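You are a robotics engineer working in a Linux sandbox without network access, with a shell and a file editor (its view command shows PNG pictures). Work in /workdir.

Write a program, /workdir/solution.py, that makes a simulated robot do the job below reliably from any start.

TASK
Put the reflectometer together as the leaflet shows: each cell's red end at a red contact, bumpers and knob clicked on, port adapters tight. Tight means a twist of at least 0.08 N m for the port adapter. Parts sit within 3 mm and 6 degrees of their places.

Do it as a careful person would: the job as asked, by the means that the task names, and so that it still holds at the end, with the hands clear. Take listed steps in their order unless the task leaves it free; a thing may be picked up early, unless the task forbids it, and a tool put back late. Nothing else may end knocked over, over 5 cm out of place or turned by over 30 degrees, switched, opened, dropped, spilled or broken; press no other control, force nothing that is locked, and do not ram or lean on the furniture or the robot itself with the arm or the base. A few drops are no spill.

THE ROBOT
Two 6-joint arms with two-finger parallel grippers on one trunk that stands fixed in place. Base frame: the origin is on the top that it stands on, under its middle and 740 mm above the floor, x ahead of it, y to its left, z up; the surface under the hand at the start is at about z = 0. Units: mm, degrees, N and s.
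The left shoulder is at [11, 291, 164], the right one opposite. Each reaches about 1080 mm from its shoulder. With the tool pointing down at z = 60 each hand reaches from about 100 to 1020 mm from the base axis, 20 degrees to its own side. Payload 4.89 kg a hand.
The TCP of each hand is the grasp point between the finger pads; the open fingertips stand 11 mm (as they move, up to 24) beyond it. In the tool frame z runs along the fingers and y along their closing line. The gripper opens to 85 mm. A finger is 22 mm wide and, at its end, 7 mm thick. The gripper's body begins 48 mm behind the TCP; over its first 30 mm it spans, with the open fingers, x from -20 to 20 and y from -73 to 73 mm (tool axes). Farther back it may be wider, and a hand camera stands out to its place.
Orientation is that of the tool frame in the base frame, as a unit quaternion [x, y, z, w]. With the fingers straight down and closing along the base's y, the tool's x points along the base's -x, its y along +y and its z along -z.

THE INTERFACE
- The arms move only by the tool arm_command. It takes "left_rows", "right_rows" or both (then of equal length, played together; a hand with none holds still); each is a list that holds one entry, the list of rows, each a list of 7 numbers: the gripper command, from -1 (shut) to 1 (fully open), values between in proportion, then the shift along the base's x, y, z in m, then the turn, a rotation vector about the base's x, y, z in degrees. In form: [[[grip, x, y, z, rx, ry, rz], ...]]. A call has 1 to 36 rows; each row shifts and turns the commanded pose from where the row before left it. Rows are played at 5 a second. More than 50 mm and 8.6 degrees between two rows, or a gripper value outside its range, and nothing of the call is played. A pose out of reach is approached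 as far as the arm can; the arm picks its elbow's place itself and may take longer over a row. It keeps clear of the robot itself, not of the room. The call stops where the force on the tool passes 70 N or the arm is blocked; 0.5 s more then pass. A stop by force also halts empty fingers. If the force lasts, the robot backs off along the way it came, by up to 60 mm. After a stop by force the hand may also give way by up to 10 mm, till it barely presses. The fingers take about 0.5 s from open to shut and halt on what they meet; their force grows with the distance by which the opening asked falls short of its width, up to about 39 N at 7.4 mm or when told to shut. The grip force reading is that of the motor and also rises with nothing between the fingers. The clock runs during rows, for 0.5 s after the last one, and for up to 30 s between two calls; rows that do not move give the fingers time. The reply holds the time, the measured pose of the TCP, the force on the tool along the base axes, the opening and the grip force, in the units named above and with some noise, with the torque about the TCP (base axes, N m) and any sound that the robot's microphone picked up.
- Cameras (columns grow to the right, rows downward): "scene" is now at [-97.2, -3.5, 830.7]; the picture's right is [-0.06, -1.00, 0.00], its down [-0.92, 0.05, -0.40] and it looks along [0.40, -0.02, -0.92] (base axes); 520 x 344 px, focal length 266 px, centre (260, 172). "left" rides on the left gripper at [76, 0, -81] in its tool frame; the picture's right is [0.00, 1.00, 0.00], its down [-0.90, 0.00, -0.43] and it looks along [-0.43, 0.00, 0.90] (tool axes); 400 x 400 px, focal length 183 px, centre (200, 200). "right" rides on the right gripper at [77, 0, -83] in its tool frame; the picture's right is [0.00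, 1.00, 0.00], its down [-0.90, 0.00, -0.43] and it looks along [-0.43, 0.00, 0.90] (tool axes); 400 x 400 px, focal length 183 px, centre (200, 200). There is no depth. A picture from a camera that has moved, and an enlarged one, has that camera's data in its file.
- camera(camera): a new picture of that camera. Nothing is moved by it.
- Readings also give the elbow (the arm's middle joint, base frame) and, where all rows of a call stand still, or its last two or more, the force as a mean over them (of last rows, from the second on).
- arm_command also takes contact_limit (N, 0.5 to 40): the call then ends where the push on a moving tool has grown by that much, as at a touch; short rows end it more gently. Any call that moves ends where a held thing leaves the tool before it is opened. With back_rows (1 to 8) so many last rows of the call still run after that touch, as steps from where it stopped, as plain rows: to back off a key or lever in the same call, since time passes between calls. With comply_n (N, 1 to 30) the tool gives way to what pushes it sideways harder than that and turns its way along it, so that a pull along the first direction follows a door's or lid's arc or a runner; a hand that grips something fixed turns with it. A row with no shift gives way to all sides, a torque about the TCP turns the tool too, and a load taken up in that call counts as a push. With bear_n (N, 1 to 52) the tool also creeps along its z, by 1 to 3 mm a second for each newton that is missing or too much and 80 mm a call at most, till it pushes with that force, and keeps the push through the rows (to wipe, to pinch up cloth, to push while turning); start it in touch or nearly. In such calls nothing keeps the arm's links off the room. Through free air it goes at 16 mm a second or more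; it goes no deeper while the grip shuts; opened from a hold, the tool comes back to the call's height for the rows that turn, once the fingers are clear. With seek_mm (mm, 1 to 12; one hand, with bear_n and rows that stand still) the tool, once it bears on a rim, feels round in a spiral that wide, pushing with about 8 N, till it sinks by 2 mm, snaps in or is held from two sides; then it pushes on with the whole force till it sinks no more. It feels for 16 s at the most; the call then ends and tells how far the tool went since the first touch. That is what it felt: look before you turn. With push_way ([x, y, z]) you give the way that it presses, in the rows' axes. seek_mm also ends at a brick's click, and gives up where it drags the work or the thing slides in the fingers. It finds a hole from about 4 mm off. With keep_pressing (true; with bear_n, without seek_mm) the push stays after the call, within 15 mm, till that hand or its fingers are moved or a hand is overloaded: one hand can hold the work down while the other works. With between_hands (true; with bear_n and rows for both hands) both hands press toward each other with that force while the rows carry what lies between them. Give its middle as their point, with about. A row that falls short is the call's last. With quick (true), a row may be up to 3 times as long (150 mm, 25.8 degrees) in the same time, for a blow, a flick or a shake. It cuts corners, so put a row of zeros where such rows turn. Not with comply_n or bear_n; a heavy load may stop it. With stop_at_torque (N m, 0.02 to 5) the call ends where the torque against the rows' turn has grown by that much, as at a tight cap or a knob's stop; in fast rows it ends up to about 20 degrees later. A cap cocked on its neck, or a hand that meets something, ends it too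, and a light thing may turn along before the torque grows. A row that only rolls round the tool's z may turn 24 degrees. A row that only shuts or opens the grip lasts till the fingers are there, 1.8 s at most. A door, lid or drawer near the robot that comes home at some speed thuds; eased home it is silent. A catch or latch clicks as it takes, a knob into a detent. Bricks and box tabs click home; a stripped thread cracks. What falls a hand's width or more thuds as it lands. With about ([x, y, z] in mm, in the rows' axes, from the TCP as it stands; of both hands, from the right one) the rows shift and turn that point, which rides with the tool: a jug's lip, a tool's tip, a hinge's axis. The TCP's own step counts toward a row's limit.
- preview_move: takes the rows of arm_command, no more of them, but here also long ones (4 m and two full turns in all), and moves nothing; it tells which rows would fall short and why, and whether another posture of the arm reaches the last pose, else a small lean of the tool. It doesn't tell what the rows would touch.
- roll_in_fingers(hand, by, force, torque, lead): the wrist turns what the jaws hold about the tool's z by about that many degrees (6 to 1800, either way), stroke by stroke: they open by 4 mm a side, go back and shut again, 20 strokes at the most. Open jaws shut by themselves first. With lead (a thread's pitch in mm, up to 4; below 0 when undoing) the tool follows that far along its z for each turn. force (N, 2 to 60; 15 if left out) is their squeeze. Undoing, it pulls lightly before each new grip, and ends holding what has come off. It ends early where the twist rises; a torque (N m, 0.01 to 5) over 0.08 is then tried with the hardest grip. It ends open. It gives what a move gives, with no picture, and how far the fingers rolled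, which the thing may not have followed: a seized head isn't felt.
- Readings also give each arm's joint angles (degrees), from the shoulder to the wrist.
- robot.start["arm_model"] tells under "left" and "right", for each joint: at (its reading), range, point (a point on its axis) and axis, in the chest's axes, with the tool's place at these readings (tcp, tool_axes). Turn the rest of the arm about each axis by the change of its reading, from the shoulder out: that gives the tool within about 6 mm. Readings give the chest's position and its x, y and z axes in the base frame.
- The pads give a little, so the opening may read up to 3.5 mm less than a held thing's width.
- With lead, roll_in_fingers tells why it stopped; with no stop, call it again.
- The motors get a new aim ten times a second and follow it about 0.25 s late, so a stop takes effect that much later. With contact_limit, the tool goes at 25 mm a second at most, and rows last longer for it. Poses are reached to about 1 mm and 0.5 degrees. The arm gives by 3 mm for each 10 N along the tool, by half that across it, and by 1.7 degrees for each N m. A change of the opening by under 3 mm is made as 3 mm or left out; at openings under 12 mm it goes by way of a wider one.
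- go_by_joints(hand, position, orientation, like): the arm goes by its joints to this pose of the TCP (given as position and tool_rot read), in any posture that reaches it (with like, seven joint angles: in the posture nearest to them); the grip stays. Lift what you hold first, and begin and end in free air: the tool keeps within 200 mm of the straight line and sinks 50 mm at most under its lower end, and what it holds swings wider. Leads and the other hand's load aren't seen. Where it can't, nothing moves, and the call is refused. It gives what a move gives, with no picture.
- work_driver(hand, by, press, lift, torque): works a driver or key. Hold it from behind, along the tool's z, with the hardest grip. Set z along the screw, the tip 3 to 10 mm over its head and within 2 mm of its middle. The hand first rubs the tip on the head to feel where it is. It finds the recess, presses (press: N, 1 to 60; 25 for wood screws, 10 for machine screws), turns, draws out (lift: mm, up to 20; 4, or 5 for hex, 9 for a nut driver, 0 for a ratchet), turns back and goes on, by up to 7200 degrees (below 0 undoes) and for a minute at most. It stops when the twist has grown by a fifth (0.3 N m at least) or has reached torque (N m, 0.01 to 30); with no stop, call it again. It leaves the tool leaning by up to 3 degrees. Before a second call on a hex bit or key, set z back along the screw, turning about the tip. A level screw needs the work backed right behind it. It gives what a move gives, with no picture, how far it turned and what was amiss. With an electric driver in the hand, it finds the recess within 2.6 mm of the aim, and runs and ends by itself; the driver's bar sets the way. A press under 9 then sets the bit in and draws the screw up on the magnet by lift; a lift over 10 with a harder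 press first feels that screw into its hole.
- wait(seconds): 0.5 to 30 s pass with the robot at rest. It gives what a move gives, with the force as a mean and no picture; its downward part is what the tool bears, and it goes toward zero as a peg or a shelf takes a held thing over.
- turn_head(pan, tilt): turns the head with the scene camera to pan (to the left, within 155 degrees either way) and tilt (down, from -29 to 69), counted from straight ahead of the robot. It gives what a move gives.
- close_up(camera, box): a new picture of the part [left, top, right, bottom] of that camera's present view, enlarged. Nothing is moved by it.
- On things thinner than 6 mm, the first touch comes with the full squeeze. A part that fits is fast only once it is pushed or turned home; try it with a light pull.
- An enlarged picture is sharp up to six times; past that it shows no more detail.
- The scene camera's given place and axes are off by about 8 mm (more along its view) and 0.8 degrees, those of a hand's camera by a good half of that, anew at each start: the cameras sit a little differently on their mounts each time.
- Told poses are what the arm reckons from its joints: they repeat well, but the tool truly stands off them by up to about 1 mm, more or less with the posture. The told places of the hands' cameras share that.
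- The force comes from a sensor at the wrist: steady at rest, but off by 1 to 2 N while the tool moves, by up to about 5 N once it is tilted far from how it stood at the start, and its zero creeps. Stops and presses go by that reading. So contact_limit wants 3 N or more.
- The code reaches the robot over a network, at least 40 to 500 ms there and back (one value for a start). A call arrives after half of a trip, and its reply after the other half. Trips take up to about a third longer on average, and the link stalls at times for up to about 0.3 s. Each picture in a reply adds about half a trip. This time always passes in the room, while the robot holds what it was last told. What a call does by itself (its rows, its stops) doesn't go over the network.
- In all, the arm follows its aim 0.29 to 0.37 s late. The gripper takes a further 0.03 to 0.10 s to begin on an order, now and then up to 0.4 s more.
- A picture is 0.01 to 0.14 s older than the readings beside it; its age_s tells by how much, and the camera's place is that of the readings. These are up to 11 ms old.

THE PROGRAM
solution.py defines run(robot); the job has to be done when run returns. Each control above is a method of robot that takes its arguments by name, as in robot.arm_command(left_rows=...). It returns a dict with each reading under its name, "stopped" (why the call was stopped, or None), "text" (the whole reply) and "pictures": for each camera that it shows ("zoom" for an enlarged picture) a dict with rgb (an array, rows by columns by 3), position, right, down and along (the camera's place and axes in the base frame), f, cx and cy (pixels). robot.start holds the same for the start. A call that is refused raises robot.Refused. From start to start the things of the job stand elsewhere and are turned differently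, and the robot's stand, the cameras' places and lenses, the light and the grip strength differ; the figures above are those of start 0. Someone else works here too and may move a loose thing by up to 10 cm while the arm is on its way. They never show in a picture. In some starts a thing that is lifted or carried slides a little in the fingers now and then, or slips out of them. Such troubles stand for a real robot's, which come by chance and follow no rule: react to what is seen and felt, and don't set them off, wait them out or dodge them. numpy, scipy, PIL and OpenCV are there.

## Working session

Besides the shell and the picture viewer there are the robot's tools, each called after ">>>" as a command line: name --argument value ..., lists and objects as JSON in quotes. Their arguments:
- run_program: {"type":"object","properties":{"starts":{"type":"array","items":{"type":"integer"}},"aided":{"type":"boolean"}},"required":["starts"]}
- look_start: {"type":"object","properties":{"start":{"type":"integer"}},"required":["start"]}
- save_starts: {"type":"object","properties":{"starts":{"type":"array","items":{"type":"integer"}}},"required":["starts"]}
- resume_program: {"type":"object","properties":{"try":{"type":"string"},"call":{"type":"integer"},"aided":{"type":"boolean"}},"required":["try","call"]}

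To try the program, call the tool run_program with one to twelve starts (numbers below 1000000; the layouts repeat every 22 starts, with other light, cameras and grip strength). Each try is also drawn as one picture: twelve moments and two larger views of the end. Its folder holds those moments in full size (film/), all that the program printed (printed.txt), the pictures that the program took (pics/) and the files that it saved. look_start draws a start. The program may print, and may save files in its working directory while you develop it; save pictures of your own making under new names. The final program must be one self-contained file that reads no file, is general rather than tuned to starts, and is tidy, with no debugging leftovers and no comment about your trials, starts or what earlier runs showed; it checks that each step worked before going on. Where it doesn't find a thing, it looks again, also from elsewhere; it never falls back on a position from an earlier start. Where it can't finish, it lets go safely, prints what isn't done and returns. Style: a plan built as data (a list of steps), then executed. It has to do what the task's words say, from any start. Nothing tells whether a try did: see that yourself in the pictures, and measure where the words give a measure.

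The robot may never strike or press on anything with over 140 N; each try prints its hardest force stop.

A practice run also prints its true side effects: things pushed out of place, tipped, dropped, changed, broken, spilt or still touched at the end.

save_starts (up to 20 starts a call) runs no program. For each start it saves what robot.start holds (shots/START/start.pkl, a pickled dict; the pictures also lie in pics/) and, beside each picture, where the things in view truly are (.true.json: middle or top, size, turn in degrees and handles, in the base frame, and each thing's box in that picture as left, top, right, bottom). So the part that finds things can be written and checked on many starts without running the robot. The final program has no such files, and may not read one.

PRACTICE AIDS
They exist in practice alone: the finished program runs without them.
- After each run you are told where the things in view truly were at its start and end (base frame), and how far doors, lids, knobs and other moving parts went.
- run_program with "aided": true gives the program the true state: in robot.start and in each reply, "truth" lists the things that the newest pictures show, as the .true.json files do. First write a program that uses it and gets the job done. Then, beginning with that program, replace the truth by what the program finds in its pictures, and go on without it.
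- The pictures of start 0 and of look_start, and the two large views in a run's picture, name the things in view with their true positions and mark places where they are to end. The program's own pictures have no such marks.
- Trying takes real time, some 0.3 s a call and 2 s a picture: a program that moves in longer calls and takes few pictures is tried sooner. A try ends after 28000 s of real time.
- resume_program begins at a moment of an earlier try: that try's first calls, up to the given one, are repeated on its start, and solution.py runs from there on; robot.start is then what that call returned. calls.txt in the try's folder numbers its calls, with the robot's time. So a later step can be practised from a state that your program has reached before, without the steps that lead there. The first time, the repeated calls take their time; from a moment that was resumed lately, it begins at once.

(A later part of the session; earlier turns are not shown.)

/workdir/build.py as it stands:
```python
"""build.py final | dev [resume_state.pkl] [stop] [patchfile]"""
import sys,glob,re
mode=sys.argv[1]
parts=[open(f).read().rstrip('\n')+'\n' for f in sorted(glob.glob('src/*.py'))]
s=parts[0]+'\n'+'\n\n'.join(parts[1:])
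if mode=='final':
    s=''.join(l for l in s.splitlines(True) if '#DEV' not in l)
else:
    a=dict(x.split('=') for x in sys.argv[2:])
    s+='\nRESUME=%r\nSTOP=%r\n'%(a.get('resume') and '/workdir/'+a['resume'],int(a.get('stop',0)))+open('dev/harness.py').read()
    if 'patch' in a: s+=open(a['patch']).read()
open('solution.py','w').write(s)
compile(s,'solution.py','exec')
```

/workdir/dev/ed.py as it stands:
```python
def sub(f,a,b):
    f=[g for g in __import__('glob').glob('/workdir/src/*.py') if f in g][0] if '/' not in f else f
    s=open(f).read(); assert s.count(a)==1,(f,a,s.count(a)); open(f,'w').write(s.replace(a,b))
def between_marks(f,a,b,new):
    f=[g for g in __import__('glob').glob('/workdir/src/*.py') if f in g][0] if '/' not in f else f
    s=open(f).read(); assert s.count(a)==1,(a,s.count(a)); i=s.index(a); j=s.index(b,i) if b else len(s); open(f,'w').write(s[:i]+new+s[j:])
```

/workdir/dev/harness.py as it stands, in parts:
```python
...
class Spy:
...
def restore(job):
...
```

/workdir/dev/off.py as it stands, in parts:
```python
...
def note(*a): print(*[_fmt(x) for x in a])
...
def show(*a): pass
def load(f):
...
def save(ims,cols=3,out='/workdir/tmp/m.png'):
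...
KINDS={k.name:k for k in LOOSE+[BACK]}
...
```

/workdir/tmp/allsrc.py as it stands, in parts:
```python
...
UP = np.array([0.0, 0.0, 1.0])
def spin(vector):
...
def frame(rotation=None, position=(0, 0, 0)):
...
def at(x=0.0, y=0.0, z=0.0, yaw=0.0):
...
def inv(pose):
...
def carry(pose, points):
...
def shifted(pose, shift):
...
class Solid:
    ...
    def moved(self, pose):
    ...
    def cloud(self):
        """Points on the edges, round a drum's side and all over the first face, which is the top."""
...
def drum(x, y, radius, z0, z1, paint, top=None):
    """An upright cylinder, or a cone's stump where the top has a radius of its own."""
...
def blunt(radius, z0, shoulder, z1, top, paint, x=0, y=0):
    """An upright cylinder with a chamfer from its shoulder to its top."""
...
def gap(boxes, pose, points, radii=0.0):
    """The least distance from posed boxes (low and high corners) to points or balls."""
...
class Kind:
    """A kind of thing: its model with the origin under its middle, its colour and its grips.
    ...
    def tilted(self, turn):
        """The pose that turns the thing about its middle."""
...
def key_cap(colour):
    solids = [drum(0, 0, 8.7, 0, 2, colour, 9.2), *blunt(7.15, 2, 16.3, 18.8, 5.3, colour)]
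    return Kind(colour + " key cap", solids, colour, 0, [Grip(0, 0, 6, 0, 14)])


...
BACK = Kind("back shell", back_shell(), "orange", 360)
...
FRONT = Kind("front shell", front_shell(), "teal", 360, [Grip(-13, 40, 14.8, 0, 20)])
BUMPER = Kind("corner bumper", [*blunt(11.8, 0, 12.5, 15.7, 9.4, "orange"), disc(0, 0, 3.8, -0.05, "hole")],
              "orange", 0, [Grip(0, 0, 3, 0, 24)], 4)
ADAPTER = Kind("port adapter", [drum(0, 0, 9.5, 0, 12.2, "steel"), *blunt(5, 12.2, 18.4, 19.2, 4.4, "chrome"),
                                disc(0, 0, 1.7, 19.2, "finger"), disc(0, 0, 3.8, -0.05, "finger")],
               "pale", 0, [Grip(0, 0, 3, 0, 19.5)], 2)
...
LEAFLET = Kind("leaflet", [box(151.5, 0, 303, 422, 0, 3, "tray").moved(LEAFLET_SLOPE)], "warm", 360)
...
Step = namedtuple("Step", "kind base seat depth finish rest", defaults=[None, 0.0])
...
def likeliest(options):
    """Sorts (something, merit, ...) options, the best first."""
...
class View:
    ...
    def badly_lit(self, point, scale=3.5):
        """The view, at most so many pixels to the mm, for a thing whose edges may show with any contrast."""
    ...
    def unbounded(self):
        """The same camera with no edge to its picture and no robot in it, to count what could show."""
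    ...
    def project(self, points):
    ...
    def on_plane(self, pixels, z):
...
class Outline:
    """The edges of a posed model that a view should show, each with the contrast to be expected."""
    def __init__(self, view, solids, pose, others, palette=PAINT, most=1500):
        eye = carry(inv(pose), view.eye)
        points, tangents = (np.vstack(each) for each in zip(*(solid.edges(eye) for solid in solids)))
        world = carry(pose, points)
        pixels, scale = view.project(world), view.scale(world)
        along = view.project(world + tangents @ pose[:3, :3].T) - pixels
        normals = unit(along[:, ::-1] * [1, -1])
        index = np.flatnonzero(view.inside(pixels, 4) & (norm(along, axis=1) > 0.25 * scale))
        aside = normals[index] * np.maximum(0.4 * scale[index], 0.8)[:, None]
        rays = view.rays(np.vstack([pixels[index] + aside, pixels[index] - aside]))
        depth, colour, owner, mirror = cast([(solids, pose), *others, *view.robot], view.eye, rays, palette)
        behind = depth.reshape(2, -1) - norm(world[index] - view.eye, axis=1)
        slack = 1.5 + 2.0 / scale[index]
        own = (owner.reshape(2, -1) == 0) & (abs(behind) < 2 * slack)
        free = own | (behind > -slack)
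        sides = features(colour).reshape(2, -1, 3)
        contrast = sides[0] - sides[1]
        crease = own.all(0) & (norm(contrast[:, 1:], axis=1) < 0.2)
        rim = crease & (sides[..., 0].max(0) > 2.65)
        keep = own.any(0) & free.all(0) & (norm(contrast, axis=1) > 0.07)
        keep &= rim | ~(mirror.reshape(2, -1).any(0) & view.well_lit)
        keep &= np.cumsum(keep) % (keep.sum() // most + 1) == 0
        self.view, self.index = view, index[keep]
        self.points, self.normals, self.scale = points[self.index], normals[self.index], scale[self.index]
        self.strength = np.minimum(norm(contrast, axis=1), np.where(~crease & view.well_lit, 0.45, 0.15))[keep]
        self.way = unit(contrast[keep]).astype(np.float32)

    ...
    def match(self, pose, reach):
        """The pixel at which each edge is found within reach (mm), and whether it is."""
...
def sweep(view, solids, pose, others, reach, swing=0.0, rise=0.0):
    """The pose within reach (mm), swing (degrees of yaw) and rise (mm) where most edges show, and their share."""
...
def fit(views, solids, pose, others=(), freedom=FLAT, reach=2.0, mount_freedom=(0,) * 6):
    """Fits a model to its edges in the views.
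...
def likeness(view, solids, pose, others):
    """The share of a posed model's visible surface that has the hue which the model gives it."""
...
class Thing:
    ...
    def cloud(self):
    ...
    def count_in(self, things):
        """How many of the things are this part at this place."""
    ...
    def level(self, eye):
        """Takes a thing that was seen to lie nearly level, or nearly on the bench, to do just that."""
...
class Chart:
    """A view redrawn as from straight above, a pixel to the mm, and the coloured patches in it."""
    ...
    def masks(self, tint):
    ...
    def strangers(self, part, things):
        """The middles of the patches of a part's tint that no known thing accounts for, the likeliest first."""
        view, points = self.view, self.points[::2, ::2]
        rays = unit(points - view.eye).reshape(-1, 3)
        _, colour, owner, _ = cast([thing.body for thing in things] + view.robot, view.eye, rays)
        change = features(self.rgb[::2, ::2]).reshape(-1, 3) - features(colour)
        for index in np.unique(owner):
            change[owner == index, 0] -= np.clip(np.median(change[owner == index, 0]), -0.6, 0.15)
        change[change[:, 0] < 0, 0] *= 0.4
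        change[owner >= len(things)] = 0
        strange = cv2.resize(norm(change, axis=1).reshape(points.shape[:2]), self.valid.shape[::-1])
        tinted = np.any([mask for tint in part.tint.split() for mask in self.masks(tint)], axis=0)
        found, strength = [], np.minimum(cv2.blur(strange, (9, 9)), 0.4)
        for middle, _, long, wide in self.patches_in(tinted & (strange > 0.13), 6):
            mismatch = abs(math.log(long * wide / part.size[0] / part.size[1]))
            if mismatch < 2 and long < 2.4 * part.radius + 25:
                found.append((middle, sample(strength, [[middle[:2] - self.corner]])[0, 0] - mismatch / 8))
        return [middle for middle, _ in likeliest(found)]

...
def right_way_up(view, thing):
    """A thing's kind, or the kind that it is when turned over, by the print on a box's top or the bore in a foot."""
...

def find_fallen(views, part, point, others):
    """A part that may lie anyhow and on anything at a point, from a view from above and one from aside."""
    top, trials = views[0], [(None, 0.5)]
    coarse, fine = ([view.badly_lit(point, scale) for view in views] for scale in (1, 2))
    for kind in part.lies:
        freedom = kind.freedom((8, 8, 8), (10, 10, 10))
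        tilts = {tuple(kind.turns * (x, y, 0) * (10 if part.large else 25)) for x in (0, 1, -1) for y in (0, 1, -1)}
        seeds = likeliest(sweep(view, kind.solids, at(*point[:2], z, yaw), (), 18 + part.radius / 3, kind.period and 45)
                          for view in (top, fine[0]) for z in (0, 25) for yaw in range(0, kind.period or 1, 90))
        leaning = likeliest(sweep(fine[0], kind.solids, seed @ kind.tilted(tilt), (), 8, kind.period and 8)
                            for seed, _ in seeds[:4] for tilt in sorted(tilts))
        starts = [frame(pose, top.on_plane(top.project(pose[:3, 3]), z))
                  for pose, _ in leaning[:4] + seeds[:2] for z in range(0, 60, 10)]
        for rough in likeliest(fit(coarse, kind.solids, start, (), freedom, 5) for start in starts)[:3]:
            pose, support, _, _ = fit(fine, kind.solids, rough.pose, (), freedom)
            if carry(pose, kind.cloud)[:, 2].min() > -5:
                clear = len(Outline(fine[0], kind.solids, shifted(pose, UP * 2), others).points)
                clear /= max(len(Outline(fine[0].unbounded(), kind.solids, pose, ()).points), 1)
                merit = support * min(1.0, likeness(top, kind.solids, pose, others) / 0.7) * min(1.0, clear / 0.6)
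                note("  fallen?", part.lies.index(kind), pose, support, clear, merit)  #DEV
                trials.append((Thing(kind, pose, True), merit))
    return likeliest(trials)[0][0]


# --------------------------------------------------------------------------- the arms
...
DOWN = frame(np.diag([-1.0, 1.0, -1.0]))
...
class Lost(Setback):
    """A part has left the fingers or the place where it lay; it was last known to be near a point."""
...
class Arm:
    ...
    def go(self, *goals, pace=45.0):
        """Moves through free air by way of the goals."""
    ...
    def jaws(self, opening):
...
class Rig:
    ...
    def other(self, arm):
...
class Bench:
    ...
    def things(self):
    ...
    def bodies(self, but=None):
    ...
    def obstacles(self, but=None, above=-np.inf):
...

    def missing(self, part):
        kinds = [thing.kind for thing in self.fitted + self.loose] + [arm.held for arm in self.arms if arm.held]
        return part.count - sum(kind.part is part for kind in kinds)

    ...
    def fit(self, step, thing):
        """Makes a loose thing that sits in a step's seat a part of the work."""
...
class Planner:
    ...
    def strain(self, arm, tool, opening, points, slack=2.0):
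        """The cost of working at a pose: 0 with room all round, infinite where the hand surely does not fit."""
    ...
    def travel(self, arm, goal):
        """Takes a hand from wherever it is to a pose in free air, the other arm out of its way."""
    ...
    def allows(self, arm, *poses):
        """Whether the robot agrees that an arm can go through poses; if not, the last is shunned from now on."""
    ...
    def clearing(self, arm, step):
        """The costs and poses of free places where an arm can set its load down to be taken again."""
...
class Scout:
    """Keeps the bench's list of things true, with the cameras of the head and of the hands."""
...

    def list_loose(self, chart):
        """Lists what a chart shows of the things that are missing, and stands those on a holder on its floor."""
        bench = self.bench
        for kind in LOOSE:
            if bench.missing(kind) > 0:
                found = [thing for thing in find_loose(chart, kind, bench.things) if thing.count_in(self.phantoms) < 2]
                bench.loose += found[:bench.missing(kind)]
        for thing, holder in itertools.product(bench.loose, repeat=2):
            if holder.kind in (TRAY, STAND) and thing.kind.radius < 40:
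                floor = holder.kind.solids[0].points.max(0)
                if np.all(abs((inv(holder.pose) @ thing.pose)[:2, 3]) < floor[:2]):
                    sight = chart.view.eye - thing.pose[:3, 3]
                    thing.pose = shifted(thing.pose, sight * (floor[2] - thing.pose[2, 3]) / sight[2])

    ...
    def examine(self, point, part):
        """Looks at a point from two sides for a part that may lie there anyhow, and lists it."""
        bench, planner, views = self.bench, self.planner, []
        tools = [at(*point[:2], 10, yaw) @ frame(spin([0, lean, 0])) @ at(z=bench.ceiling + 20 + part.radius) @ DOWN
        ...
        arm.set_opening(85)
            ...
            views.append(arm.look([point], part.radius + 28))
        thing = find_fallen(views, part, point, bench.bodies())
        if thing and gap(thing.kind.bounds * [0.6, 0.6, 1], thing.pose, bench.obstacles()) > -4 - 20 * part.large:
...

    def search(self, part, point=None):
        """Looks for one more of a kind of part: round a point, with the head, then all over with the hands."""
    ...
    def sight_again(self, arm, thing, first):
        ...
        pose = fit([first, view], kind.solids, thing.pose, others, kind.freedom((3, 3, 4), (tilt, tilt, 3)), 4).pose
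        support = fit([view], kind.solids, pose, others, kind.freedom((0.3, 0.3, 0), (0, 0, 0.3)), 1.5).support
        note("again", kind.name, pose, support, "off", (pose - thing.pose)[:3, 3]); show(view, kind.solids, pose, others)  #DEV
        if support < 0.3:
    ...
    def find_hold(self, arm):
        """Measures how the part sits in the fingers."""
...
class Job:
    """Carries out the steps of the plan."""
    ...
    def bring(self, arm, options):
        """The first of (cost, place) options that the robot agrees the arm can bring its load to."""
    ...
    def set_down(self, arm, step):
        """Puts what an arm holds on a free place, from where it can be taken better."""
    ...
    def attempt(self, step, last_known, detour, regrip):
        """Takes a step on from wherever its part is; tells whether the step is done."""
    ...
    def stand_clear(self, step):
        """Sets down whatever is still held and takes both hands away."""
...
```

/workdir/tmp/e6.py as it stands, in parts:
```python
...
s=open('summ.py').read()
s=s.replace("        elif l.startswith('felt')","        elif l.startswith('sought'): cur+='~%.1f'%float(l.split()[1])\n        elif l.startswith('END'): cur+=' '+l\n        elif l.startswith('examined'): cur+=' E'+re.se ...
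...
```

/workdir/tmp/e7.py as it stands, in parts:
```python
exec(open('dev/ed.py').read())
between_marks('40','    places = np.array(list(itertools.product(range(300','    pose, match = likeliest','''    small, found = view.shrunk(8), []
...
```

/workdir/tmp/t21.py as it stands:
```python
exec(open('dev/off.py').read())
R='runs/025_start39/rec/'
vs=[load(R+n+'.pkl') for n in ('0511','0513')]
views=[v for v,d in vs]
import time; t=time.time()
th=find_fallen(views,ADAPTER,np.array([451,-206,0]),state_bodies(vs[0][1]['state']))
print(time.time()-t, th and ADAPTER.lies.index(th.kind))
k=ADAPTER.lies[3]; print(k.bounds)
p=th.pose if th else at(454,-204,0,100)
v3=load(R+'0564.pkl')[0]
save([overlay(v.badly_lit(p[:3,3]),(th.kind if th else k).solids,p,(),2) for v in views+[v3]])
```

```bash
cd /workdir && cat > tmp/e.py <<'E'
exec(open('dev/ed.py').read())
sub('20','[drum(0, 0, 8.7, 0, 2, colour, 9.2), *blunt(7.15, 2, 16.3, 18.8, 5.3, colour)]','[drum(0, 0, 9.07, 0, 1.6, colour), *blunt(7.05, 1.6, 16.4, 18.8, 5.3, colour)]')
sub('20','blunt(11.8, 0, 12.5, 15.7, 9.4, "orange")','blunt(12.05, 0, 12.5, 15.7, 9.5, "orange")')
sub('30','''        keep = own.any(0) & free.all(0) & (norm(contrast, axis=1) > 0.07)
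''','''        strength = np.where(crease | view.well_lit, norm(contrast, axis=1), 0.1 + norm(contrast, axis=1))
        keep = own.any(0) & free.all(0) & (strength > 0.07)
''')
sub('30','self.strength = np.minimum(norm(contrast, axis=1), np.where','self.strength = np.minimum(strength, np.where')
between_marks('40','def find_fallen(',None,'''def find_fallen(views, part, point, others):
    """The ways in which a part may lie at a point, anyhow and on anything, by two views; the likeliest first."""
    top, trials = views[0], []
    coarse, fine = ([view.badly_lit(point, scale) for view in views] for scale in (1, 2))
    for kind in part.lies:
        free, on_bench = kind.freedom((8, 8, 8), (10, 10, 10)), kind.freedom((8, 8, 0.2), (0.5, 0.5, 10))
        tilts = {tuple(kind.turns * (x, y, 0) * (10 if part.large else 25)) for x in (0, 1, -1) for y in (0, 1, -1)}
        seeds = likeliest(sweep(view, kind.solids, at(*point[:2], z, yaw), (), 18 + part.radius / 3, kind.period and 45)
                          for view in (top, fine[0]) for z in (0, 25) for yaw in range(0, kind.period or 1, 90))
        leaning = likeliest(sweep(fine[0], kind.solids, seed @ kind.tilted(tilt), (), 8, kind.period and 8)
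                            for seed, _ in seeds[:4] for tilt in sorted(tilts))
        raised = [fit(coarse, kind.solids, frame(pose, top.on_plane(top.project(pose[:3, 3]), z)), (), free, 5)
                  for pose, _ in leaning[:4] + seeds[:2] for z in range(0, 60, 10)]
        starts = [(rough.pose, free) for rough in likeliest(raised)[:3]]
        for start, freedom in starts + [(seed, on_bench) for seed, _ in seeds if seed[2, 3] == 0][:4]:
            pose, support, _, _ = fit(fine, kind.solids, start, (), freedom)
            if carry(pose, kind.cloud)[:, 2].min() > -5:
                clear = len(Outline(fine[0], kind.solids, shifted(pose, UP * 2), others).points)
                clear /= max(len(Outline(fine[0].unbounded(), kind.solids, pose, ()).points), 1)
                merit = support * min(1.0, likeness(top, kind.solids, pose, others) / 0.7) * min(1.0, clear / 0.6)
                note("  fallen?", part.lies.index(kind), pose, support, clear, merit, "flat" * (freedom is on_bench))  #DEV
                trials.append((Thing(kind, pose, True), merit + 0.08 * (freedom is on_bench)))
    return [thing for thing, merit in likeliest(trials) if merit > 0.5]
''')
sub('40','''            change[owner == index, 0] -= np.clip(np.median(change[owner == index, 0]), -0.6, 0.15)
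        change[change[:, 0] < 0, 0] *= 0.4
        change[owner >= len(things)] = 0
''','''            change[owner == index, 0] -= np.clip(np.median(change[owner == index, 0]), -0.6, 0.15)
            change[owner == index] *= index < 0 or index < len(things) and things[index].kind is not LEAFLET
        change[change[:, 0] < 0, 0] *= 0.4
''')
between_marks('58','        thing = find_fallen(views, part, point, bench.bodies())','    def search(','''        for thing in find_fallen(views, part, point, bench.bodies()):
            thing.kind = right_way_up(views[0], thing)
            if bench.could_lie(thing) and not self.is_phantom(thing):
                note("examined", part.name, part.lies.index(thing.kind), thing.pose); [show(v.badly_lit(point), thing.kind.solids, thing.pose) for v in views]  #DEV
                thing.level(views[0].eye)
                bench.loose.append(thing)
                return

''')
sub('58','''    def list_loose(self, chart):''','''    def is_phantom(self, thing):
        """Whether a closer look has twice failed to show such a thing at that place."""
        return thing.count_in([other for other in self.phantoms if other.kind is thing.kind]) > 1

    def list_loose(self, chart):''')
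sub('58','if thing.count_in(self.phantoms) < 2]','if not self.is_phantom(thing)]')
sub('55','''    def missing(self, part):''','''    def could_lie(self, thing):
        """Whether a thing that seems to have been seen is neither in the air nor in another."""
        kind, points = thing.kind, self.obstacles(self.leaflet)
        return (min(thing.cloud[:, 2].min(), gap(kind.bounds, thing.pose, points)) < 7
                and gap(kind.bounds * [0.6, 0.6, 1], thing.pose, points) > -4 - 20 * kind.large)

    def missing(self, part):''')
E
python3 tmp/e.py; cat > tmp/t23.py <<'E'
exec(open('dev/off.py').read())
def things_of(s):
    fitted=[(KINDS[n],p) for n,p in s['fitted']]
    work=Thing(Kind('work',[so.moved(p) for k,p in fitted for so in k.solids],'orange',360),s['work'])
    return [Thing(LEAFLET,s['leaflet']),work]+[Thing(KINDS[n],p) for n,p,c in s['loose']]
if __name__=='__main__':
  ims=[]
  for n,pt in (('0508',(447,-224)),('0567',(448,-207)),('0604',(448,-207))):
    v,d=load('runs/025_start39/rec/%s.pkl'%n)
    ch=Chart(v,np.add(pt,[[-200],[200]]))
    print(ch.strangers(ADAPTER,things_of(d['state'])))
    ims.append(np.clip(ch.rgb,0,255).astype(np.uint8))
    ims.append(np.uint8(np.stack(ch.masks('pale'),-1)*255))
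  save(ims,4)
E
python3 tmp/t23.py
```

```text
[array([ 404.93, -112.95,   12.  ]), array([ 390.5, -292. ,   12. ])]
[array([ 401., -125.,   12.]), array([ 412.5, -109. ,   12. ])]
[array([ 401. , -124.5,   12. ]), array([ 413., -109.,   12.])]
```

View /workdir/tmp/m.png

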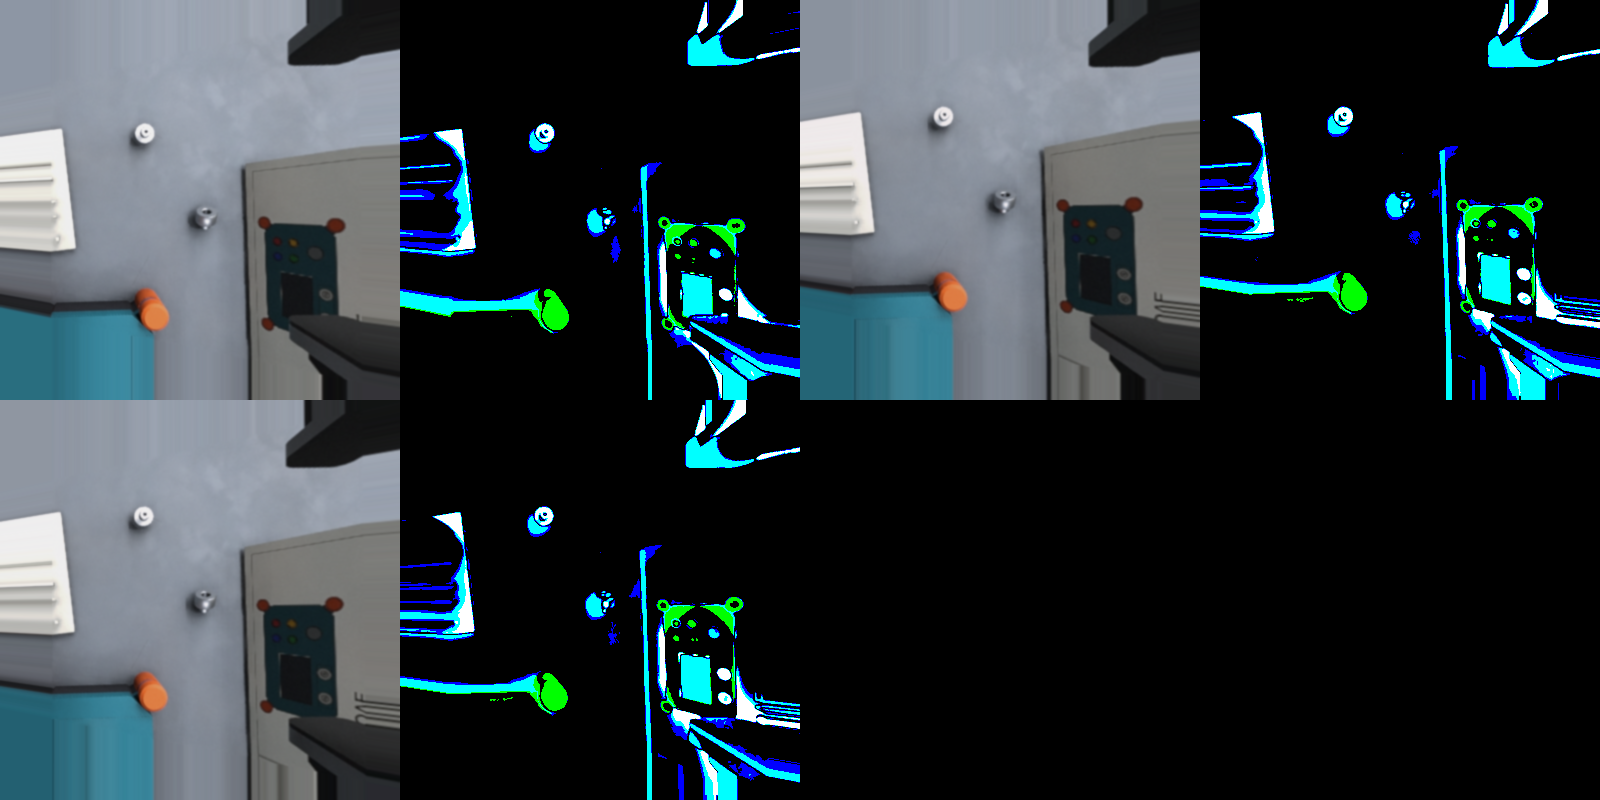

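```bash
cd /workdir && cat > tmp/e.py <<'E'
exec(open('dev/ed.py').read())
sub('40','''        change[change[:, 0] < 0, 0] *= 0.4
''','''        shaded = cv2.dilate(np.uint8(owner >= 0).reshape(points.shape[:2]), np.ones((15, 15))).ravel() > 0
        change[shaded & (change[:, 0] < 0), 0] *= 0.4
''')
sub('58','''        support = fit([view], kind.solids, pose, others, kind.freedom((0.3, 0.3, 0), (0, 0, 0.3)), 1.5).support
''','''        support = max(fit([each], kind.solids, pose, others, kind.freedom((0.3, 0.3, 0), (0, 0, 0.3)), 1.5).support
                      for each in (view, view.badly_lit(pose[:3, 3])))
''')
E
python3 tmp/e.py; python3 tmp/t23.py; python3 tmp/t21.py; grep -H "again port" runs/02[2-5]*/log.txt | awk '$(NF-4)<0.68' | cut -c1-150; ./pix '02[2-5]*' 'again port adapter.* 0\.[0-6][0-9]* off' 4 1 8
```

```text
[array([ 442.5, -200. ,   12. ]), array([ 404.93, -112.95,   12.  ]), array([ 390.5, -292. ,   12. ])]
[array([ 442.5, -199.5,   12. ]), array([ 401., -125.,   12.]), array([ 412.5, -109. ,   12. ])]
[array([ 442.5, -199.5,   12. ]), array([ 401. , -124.5,   12. ]), array([ 413., -109.,   12.])]
  fallen? 0 <441.16 -204.26 13.18 y-0.25 t34.36> 0.33 1.00 0.33 
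  fallen? 0 <438.03 -207.21 18.97 y2.27 t40.26> 0.32 1.00 0.32 
  fallen? 0 <452.68 -204.35 0.00 y-0.00 t0.03> 0.28 1.00 0.28 flat
  fallen? 0 <452.99 -202.61 0.00 y-0.00 t0.01> 0.20 1.00 0.20 flat
  fallen? 1 <448.39 -203.96 10.92 y-75.96 t0.31> 0.37 0.99 0.37 
  fallen? 1 <447.46 -201.11 -4.44 y67.47 t1.92> 0.29 1.02 0.29 
  fallen? 1 <446.07 -200.48 12.94 y-46.16 t30.48> 0.34 1.00 0.34 
  fallen? 1 <447.18 -202.68 0.00 y-46.79 t0.02> 0.21 1.00 0.21 flat
  fallen? 1 <448.47 -207.04 -0.00 y61.49 t0.00> 0.20 1.01 0.20 flat
  fallen? 1 <446.75 -200.85 -0.00 y8.33 t0.01> 0.33 1.00 0.33 flat
  fallen? 1 <447.29 -203.43 0.00 y114.22 t0.02> 0.28 1.00 0.28 flat
  fallen? 2 <440.23 -204.75 17.09 y2.31 t27.68> 0.32 1.00 0.32 
  fallen? 2 <457.25 -202.72 0.00 y-0.00 t0.00> 0.18 1.00 0.18 flat
  fallen? 2 <452.12 -203.83 -0.00 y0.00 t0.01> 0.25 1.00 0.25 flat
  fallen? 3 <449.79 -203.79 5.06 y-67.25 t21.14> 0.37 0.96 0.37 
  fallen? 3 <452.89 -208.10 -0.62 y82.68 t0.53> 0.59 1.00 0.59 
  fallen? 3 <450.06 -203.85 4.23 y-70.09 t21.15> 0.39 1.00 0.39 
  fallen? 3 <446.80 -198.98 -0.00 y-76.42 t0.00> 0.20 1.00 0.20 flat
  fallen? 3 <444.74 -202.36 0.00 y-5.18 t0.01> 0.19 1.00 0.19 flat
  fallen? 3 <454.15 -203.62 0.00 y-178.41 t0.01> 0.28 1.00 0.28 flat
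  fallen? 3 <447.65 -190.99 0.00 y88.36 t0.00> 0.07 1.00 0.07 flat
runs/023_start19/log.txt:again port adapter <379.40 -158.50 -0.52 y55.49 t0.00> 0.67 off [-0.03 0.05 -0.52]
runs/023_start19/log.txt:again port adapter <459.92 -254.16 -0.78 y-0.00 t0.00> 0.66 off [0.09 -0.05 -0.78]
runs/025_start30/log.txt:again port adapter <404.27 -340.55 -1.13 y47.29 t0.00> 0.42 off [-0.00 -0.03 -1.13]
runs/025_start39/log.txt:again port adapter <392.05 -290.27 2.32 y149.04 t0.00> 0.30 off [-0.04 0.15 2.32]
023s19:0446 023s19:0479 025s30:0504 025s39:1013Traceback (most recent call last):
  File "/workdir/tmp/t21.py", line 7, in <module>
    print(time.time()-t, th and ADAPTER.lies.index(th.kind))
                                                   ^^^^^^^
AttributeError: 'list' object has no attribute 'kind'
```

View /workdir/tmp/m.png

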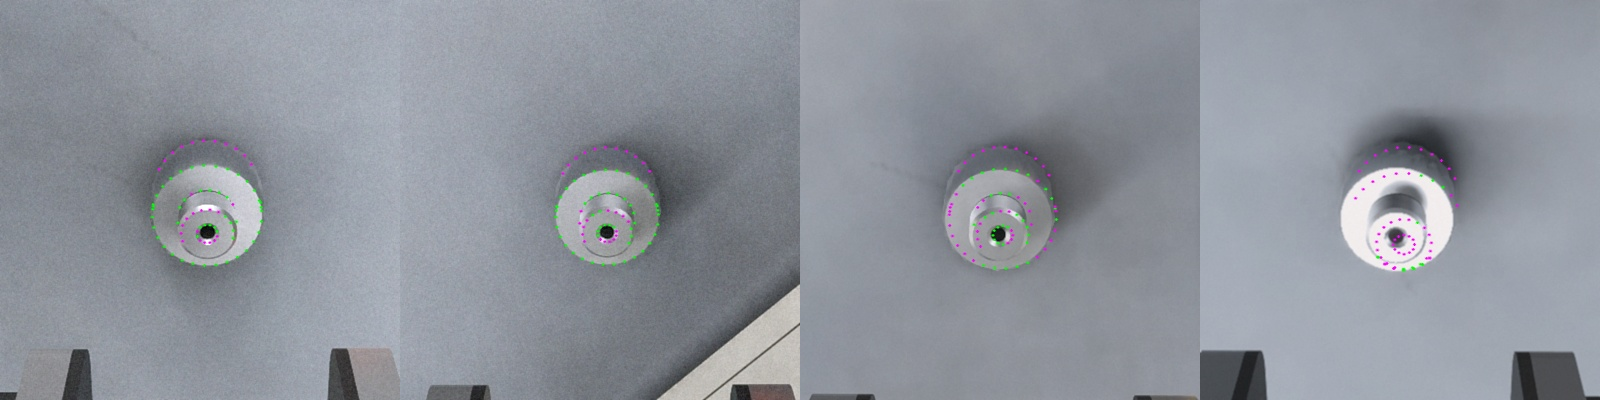

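```bash
cd /workdir && cat > tmp/e.py <<'E'
exec(open('dev/ed.py').read())
sub('58','''        support = max(fit([each], kind.solids, pose, others, kind.freedom((0.3, 0.3, 0), (0, 0, 0.3)), 1.5).support
                      for each in (view, view.badly_lit(pose[:3, 3])))
''','''        support = fit([view], kind.solids, pose, others, kind.freedom((1, 1, 0), (0, 0, 1))).support
''')
E
python3 tmp/e.py
cat > tmp/drop.py <<'E'

class Done(Exception): pass
def fake_insert(self, arm, step):
    note("RECOVERED", arm.held.name, "t", self.rig.state["time"])
    self.scout.find_hold(arm)
    if self.drops == 0:
        self.set_down(arm, step); raise Done()
    self.drops -= 1
    place = self.bring(arm, self.planner.clearing(arm, step))
    base = place @ inv(arm.hold)
    for _ in range(30):
        lean, yaw, h = RNG.uniform(*LEAN), RNG.uniform(-180, 180), RNG.uniform(*HEIGHT)
        tool = at(*place[:2, 3], h, yaw) @ frame(spin([0, lean, 0])) @ DOWN @ at(z=-20)
        if self.planner.strain(arm, tool, 50, self.bench.obstacles()) < 3 and self.planner.allows(arm, shifted(tool, UP*40), tool):
            break
    self.planner.travel(arm, shifted(tool, UP*40)); arm.go(tool)
    kind, arm.held = arm.held, None
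    arm.jaws(min(arm.width + 25, 85))
    arm.go(shifted(tool, UP*40))
    note("DROPPED", kind.name, lean, h, place)
    self.fresh = True
    raise Lost("dropped on purpose", place[:3, 3])
Job.insert = fake_insert
def run(robot):
    robot = Spy(robot); job = Job(robot); restore(job)
    for kind, n in SEQ:
        step = Step(kind, BACK, at(0, 0, 40), 5)
        job.drops, last, count = n, None, 0
        try:
            while count < 6:
                job.fresh = False
                try:
                    job.attempt(step, last, 14 + 10 * count, False); last = None
                except Setback as e:
                    note("SETBACK", e)
                    last = e.point if isinstance(e, Lost) else None
                count = 0 if job.fresh else count + 1
                if job.fresh: job.planner.failures = []
            note("GAVE UP", kind.name)
            job.stand_clear(step)
        except Done:
            pass
_choose = Job.choose
def choose(self, step, last):
    t = _choose(self, step, last)
    c = [x for x in self.bench.loose if x.kind.part is step.kind and x.seen_close]
    return c[-1] if c else t
Job.choose = choose
def search(self, part, point=None):
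    missing = self.bench.missing(part)
    for look in [functools.partial(self.look_round, point, part)] * (point is not None) + [self.survey]:
        with contextlib.suppress(Setback):
            look()
        if self.bench.missing(part) < missing:
            return
    note("NOT FOUND", part.name)
    raise Done()
Scout.search = search
E
mk() { cat tmp/drop.py > tmp/p.py; echo "$1" >> tmp/p.py; }
mk 'RNG=np.random.default_rng(1); LEAN=(40,62); HEIGHT=(45,85); SEQ=[(ADAPTER,4),(CAPS["red"],3),(ADAPTER,4),(CAPS["blue"],3),(CAPS["yellow"],3),(KNOB,3)]'
grep "=== step 2" runs/025_start42/log.txt; python3 build.py dev resume=runs/025_start42/state_02.pkl patch=tmp/p.py
```

```text
=== step 2 cell call 50 cpu 18.81
=== step 20 [] call 554 cpu 115.16
```

>>> resume_program --try "025_start42" --call 50

```text
start 42: the program ran to its end; ended at 1012 s after 362 calls; force stops 0; side effects: meter key blue is still touched; picture: runs/026_start42/film.png
truly, at the start (base frame, mm): back shell middle [231.0, 13.0, 22.0], turned -5.0 degrees; banded cell middle [207.0, -112.0, 9.0], turned 73.0 degrees; banded cell middle [265.0, -233.0, 15.0], turned 175.0 degrees; banded cell middle [124.0, -130.0, 9.0], turned 8.0 degrees; laser module middle [532.0, -305.0, 9.0], turned 111.0 degrees; detector module middle [501.0, -421.0, 9.0], turned 146.0 degrees; keypad board middle [411.0, 337.0, 29.0], turned 81.0 degrees; display module middle [435.0, -143.0, 6.0], turned 174.0 degrees; blue key cap middle [439.0, -78.0, 10.0], turned 164.0 degrees; front shell middle [227.0, 282.0, 14.0], turned -104.0 degrees; jog knob middle [356.0, -345.0, 7.0], turned 173.0 degrees; port adapter middle [452.0, -230.0, 10.0], turned 67.0 degrees; port adapter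 middle [381.0, -206.0, 10.0], turned 118.0 degrees; corner bumper middle [387.0, 76.0, 8.0], turned 126.0 degrees; corner bumper middle [419.0, 130.0, 8.0], turned 67.0 degrees; corner bumper middle [399.0, -12.0, 8.0], turned -159.0 degrees
truly, at the end (base frame, mm): back shell middle [231.0, 13.0, 22.0], turned -5.0 degrees; banded cell middle [165.0, 19.0, 12.0], turned -5.0 degrees; banded cell middle [265.0, -233.0, 15.0], turned 175.0 degrees; banded cell middle [124.0, -130.0, 9.0], turned 8.0 degrees; laser module middle [532.0, -305.0, 9.0], turned 111.0 degrees; detector module middle [501.0, -421.0, 9.0], turned 146.0 degrees; keypad board middle [411.0, 337.0, 29.0], turned 81.0 degrees; display module middle [435.0, -143.0, 6.0], turned 174.0 degrees; blue key cap middle [430.0, -240.0, 28.0], turned -179.0 degrees; front shell middle [227.0, 282.0, 14.0], turned -104.0 degrees; port adapter middle [438.0, -245.0, 9.0], turned 57.0 degrees; port adapter middle [358.0, -293.0, 9.0], turned -76.0 degrees; corner bumper middle [387.0, 76.0, 8.0], turned 126.0 degrees; corner bumper middle [419.0, 130.0, 8.0], turned 67.0 degrees; corner bumper middle [399.0, -12.0, 8.0], turned -159.0 degrees; corner bumper middle [449.0, -18.0, 8.0], turned -79.0 degrees
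```

```bash
cd /workdir && cat > dl <<'E'
#!/bin/bash
# dl run : compact drop log
python3 - "$@" <<'P'
import sys,re,glob
f=glob.glob('/workdir/runs/%s*/log.txt'%sys.argv[1])[0]
L=open(f).read().splitlines(); best=None; out=[]
for i,l in enumerate(L):
    s=l.strip()
    if s.startswith('fallen?'):
        m=float(s.split('>')[1].split()[2])
        if best is None or m>best[0]: best=(m,s)
        continue
    if best and not s.startswith('mark'):
        if not s.startswith('examined'): out.append('  none, best '+best[1])
        else: s+=' m%.2f'%best[0]
        best=None
    if s.startswith('pick'): s=re.sub(r' \[.*','',s); s=re.sub(r'<.*>','',s)
    if re.match('sighted|again',s): s=re.sub(r' off.*','',s)
    if s.startswith('in hand'): s=re.sub(r' \[.*','',s)
    if s.startswith('spots'): s='spots %d'%s.count('[')
    if re.match('DROPPED|RECOVERED|GAVE|NOT F|SETBACK|examined|sighted|again|set down|spots|in hand|pick|proud|sought|inspect|===|pressed',s) and 'on purpose' not in s:
        if i+1<len(L) and 'shown' in L[i+1]: s+=' @'+L[i+1].split('/')[-1]
        s=re.sub(r'port adapter|\w+ key cap|jog knob|corner bumper|\w+ module','',s) if not re.match('DROP|===|SETB',s) else s
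        s=re.sub(r'(?<=[ <yt])(-?\d+\.\d)\d(?=[^<]*>)',r'\1',s)
        if s.startswith('pick') and out and out[-1].startswith('sighted') or not s.startswith('pick'): out.append(s)
print(' | '.join(out).replace('| DROPPED','\nDROPPED').replace('| ===','\n===').replace('  ',' '))
P
E
chmod +x dl; ./dl 026
```

```text
sighted <380.8 -206.4 0.0 y90.0 t0.0> 0.99 @0005 | pick  right grip(0,0,y0,w19.5) lie 0 True 0.14 | again <380.8 -206.4 1.9 y90.0 t0.0> 0.35 @0008 | RECOVERED t 144.30 | in hand 0.82 117 @0012 
DROPPED port adapter 60.87 61.93 <370.0 -240.0 0.0 y100.0 t0.0> | spots 5 | examined 1 <356.9 -292.7 0.0 y17.0 t0.0> m0.50 @0024 | sighted <356.9 -292.7 0.0 y17.0 t0.0> 0.00 @0029 | SETBACK the port adapter does not lie as it seemed to | spots 7 |  none, best fallen? 1 <356.11 -291.50 0.11 y13.61 t3.39> 0.42 1.01 0.42 |  none, best fallen? 1 <437.15 -175.16 0.00 y84.52 t0.01> 0.23 1.00 0.23 flat |  none, best fallen? 2 <388.91 -157.21 -0.89 y-0.74 t26.33> 0.31 1.00 0.25 | sighted <355.9 251.3 0.0 y90.0 t0.0> 0.16 @0059 | SETBACK the port adapter does not lie as it seemed to | spots 15 |  none, best fallen? 3 <454.51 342.52 -0.00 y-74.11 t0.00> 0.23 0.37 0.06 flat |  none, best fallen? 0 <428.05 397.97 9.25 y-0.61 t8.49> 0.28 0.76 0.14 |  none, best fallen? 0 <390.36 391.08 13.45 y-0.22 t6.19> 0.34 0.77 0.33 |  none, best fallen? 2 <254.75 284.35 0.00 y-0.00 t0.00> 0.09 0.56 0.04 flat | sighted <451.8 -229.9 0.0 y153.4 t0.0> 0.87 @0094 | pick  right grip(0,0,y0,w19.5) lie 0 True 0.01 | again <452.0 -229.7 -1.5 y153.4 t0.0> 0.78 @0097 | RECOVERED t 373.60 | in hand 0.83 118 @0101 
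DROPPED port adapter 58.21 66.98 <430.0 -240.0 0.0 y160.0 t0.0> | spots 6 |  none, best fallen? 1 <406.51 -108.20 -0.00 y-96.40 t0.02> 0.25 0.97 0.25 flat |  none, best fallen? 1 <438.94 -244.10 -0.10 y-33.12 t2.54> 0.43 1.00 0.43 | examined 1 <356.8 -293.0 0.0 y17.0 t0.0> m0.56 @0123 | sighted <356.8 -293.0 0.0 y17.0 t0.0> 0.00 @0128 | SETBACK the port adapter does not lie as it seemed to | spots 6 |  none, best fallen? 1 <356.17 -291.43 -0.46 y12.99 t3.57> 0.40 1.00 0.40 | examined 1 <437.6 -244.4 -0.0 y-37.4 t0.0> m0.50 @0139 | sighted <437.6 -244.4 0.0 y-37.4 t0.0> 0.00 @0145 | SETBACK the port adapter does not lie as it seemed to | spots 10 |  none, best fallen? 1 <356.53 -293.93 -0.91 y13.10 t3.52> 0.50 1.03 0.50 |  none, best fallen? 1 <437.77 -242.89 -0.39 y-33.96 t3.00> 0.34 1.00 0.34 |  none, best fallen? 0 <315.93 -41.48 15.39 y-10.44 t39.59> 0.37 0.72 0.23 | sighted <441.3 -247.0 0.0 y166.6 t0.0> 0.35 @0176 | SETBACK the port adapter does not lie as it seemed to | spots 7 |  none, best fallen? 1 <502.92 -416.19 6.62 y146.18 t6.56> 0.62 1.00 0.56 |  none, best fallen? 1 <418.15 -106.00 12.93 y-100.03 t19.66> 0.33 0.90 0.33 | examined 1 <438.3 -243.5 -0.0 y-35.9 t0.0> m0.60 @0192 | sighted <438.3 -243.5 0.0 y-35.9 t0.0> 0.00 @0197 | SETBACK the port adapter does not lie as it seemed to | spots 9 |  none, best fallen? 0 <434.18 -240.71 -0.51 y0.13 t2.23> 0.33 1.00 0.33 |  none, best fallen? 1 <357.18 -293.99 -1.29 y14.32 t2.17> 0.58 1.00 0.58 |  none, best fallen? 0 <315.36 -41.87 14.94 y-9.88 t39.29> 0.37 0.68 0.22 |  none, best fallen? 1 <510.57 -305.48 11.46 y-164.01 t5.05> 0.47 1.00 0.47 | sighted <441.3 -247.0 0.0 y161.5 t0.0> 0.35 @0233 | SETBACK the port adapter does not lie as it seemed to | spots 7 |  none, best fallen? 1 <384.78 -154.97 0.00 y-3.46 t0.02>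 0.24 1.00 0.24 flat |  none, best fallen? 2 <403.26 -109.98 3.46 y-0.08 t32.49> 0.31 0.98 0.27 |  none, best fallen? 1 <436.00 -246.59 -0.50 y-35.25 t0.98> 0.44 1.00 0.44 |  none, best fallen? 0 <503.64 -412.87 -0.85 y-0.24 t6.68> 0.45 0.70 0.45 | NOT FOUND | sighted <219.4 -377.0 0.0 y135.0 t0.0> 0.89 @0270 | pick  left grip(0,0,y0,w14) lie 0 True 28.33 | again <219.4 -377.2 -0.4 y135.0 t0.0> 0.88 @0272 | RECOVERED t 838.60 | in hand 0.65 94 @0276 
DROPPED red key cap 40.61 66.53 <330.0 140.0 0.0 y140.0 t0.0> | spots 2 | examined 2 <297.6 136.4 0.0 y-0.0 t0.0> m0.97 @0288 | sighted <297.6 136.4 0.0 y-0.0 t0.0> 0.00 @0293 | SETBACK the red key cap does not lie as it seemed to | spots 2 | examined 2 <297.5 136.3 0.0 y-0.0 t0.0> m0.91 @0299 | sighted <297.5 136.3 0.0 y-0.0 t0.0> 0.00 @0304 | SETBACK the red key cap does not lie as it seemed to | spots 3 |  none, best fallen? 2 <297.50 135.95 0.08 y0.05 t3.08> 0.74 1.00 0.74 | examined 2 <167.7 46.8 0.0 y0.0 t0.0> m0.58 @0315 | SETBACK no hand can get at the red key cap | SETBACK no hand can get at the red key cap | SETBACK no hand can get at the red key cap | SETBACK no hand can get at the red key cap | GAVE UP | SETBACK no hand can get at the port adapter | SETBACK no hand can get at the port adapter | SETBACK no hand can get at the port adapter | SETBACK no hand can get at the port adapter | SETBACK no hand can get at the port adapter | SETBACK no hand can get at the port adapter | GAVE UP | sighted <438.6 -77.9 0.0 y180.0 t0.0> 0.86 @0323 | pick  right grip(0,0,y0,w14) lie 0 True 0.02 | again <438.6 -77.8 -0.3 y180.0 t0.0> 0.88 @0326 | RECOVERED t 955.10 | in hand 0.65 98 @0330 
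DROPPED blue key cap 47.25 57.13 <430.0 -240.0 0.0 y-180.0 t0.0> | spots 1 | examined 1 <414.2 -232.6 -0.0 y131.8 t0.0> m0.72 @0342 | sighted <413.7 -232.5 0.0 y132.5 t0.0> 0.48 @0347 | pick  right grip(0,0,y0,w16.5) lie 1 False 0.05 | again <414.1 -232.7 -0.8 y132.8 t0.4> 0.67 @0350 | set down at <430.0 -240.0 0.0 y120.0 t0.0> | in hand 0.43 63 @0356 | SETBACK something is in the way where the blue key cap was to be set down | RECOVERED t 1008.60 | in hand 0.40 63 @0358 | SETBACK the right hand cannot bring the blue key cap there | RECOVERED t 1008.60 | in hand 0.50 48 @0359 | SETBACK the right hand cannot bring the blue key cap there | RECOVERED t 1008.60 | in hand 0.78 54 @0360 | SETBACK the right hand cannot bring the blue key cap there | RECOVERED t 1008.60 | in hand 0.74 54 @0361 | SETBACK the right hand cannot bring the blue key cap there | RECOVERED t 1008.60 | in hand 0.76 54 @0362 | SETBACK the right hand cannot bring the blue key cap there | GAVE UP | SETBACK the right hand cannot bring the blue key cap there | SETBACK the right hand cannot bring the blue key cap there | SETBACK the right hand cannot bring the blue key cap there | SETBACK the right hand cannot bring the blue key cap there | SETBACK the right hand cannot bring the blue key cap there | SETBACK the right hand cannot bring the blue key cap there | GAVE UP | SETBACK the right hand cannot bring the blue key cap there | SETBACK the right hand cannot bring the blue key cap there | SETBACK the right hand cannot bring the blue key cap there | SETBACK the right hand cannot bring the blue key cap there | SETBACK the right hand cannot bring the blue key cap there | SETBACK the right hand cannot bring the blue key cap there | GAVE UP 
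```

```bash
cd /workdir && ./fx 4 1 026:42:0008 026:42:0024 026:42:0026 026:42:0029 026:42:0288 026:42:0293 026:42:0342 026:42:0347 026:42:0350 026:42:0356 026:42:0360 026:42:0315; grep -A40 "set down at <430" runs/026_start42/log.txt | grep -v shown | cut -c1-200 | head -24
```

```text
set down at <430.00 -240.00 0.00 y120.00 t0.00>
    #355 t1005/1121 r 26  [439.0, -256.2, 87.9] F [-1.6, -1.5, 0.5] Tz -0.21 o 14.00 29.20  
in hand blue key cap 0.43 63 [0.01 0.11 -0.02] [0.00 0.00 0.00]
slid? 0.43 65 [6.52 -0.16 -7.56] [0.01 0.28 -0.00]
    #357 t1009/1126 r 12 {'contact_limit': 5} [439.3, -255.7, 44.6] F [-1.4, -1.1, 3.0] Tz -0.19 o 14.00 29.60 stopped in row 11 (right hand): the force on the tool changed by as much as was asked; th
SETBACK something is in the way where the blue key cap was to be set down
RECOVERED blue key cap t 1008.60
in hand blue key cap 0.40 63 [-0.16 -0.04 -0.05] [0.00 0.00 0.00]
slid? 0.65 46 [-8.10 0.70 5.36] [-0.03 7.73 0.00]
SETBACK the right hand cannot bring the blue key cap there
RECOVERED blue key cap t 1008.60
in hand blue key cap 0.50 48 [-0.01 0.10 -0.01] [0.00 0.00 0.00]
slid? 0.75 53 [4.06 0.26 -8.43] [-0.00 15.99 0.00]
SETBACK the right hand cannot bring the blue key cap there
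RECOVERED blue key cap t 1008.60
in hand blue key cap 0.78 54 [-0.00 0.06 -0.02] [0.00 0.00 0.00]
SETBACK the right hand cannot bring the blue key cap there
RECOVERED blue key cap t 1008.60
in hand blue key cap 0.74 54 [0.01 0.01 -0.02] [0.00 0.00 0.00]
SETBACK the right hand cannot bring the blue key cap there
RECOVERED blue key cap t 1008.60
in hand blue key cap 0.76 54 [0.00 -0.01 -0.02] [0.00 0.00 0.00]
SETBACK the right hand cannot bring the blue key cap there
GAVE UP blue key cap
```

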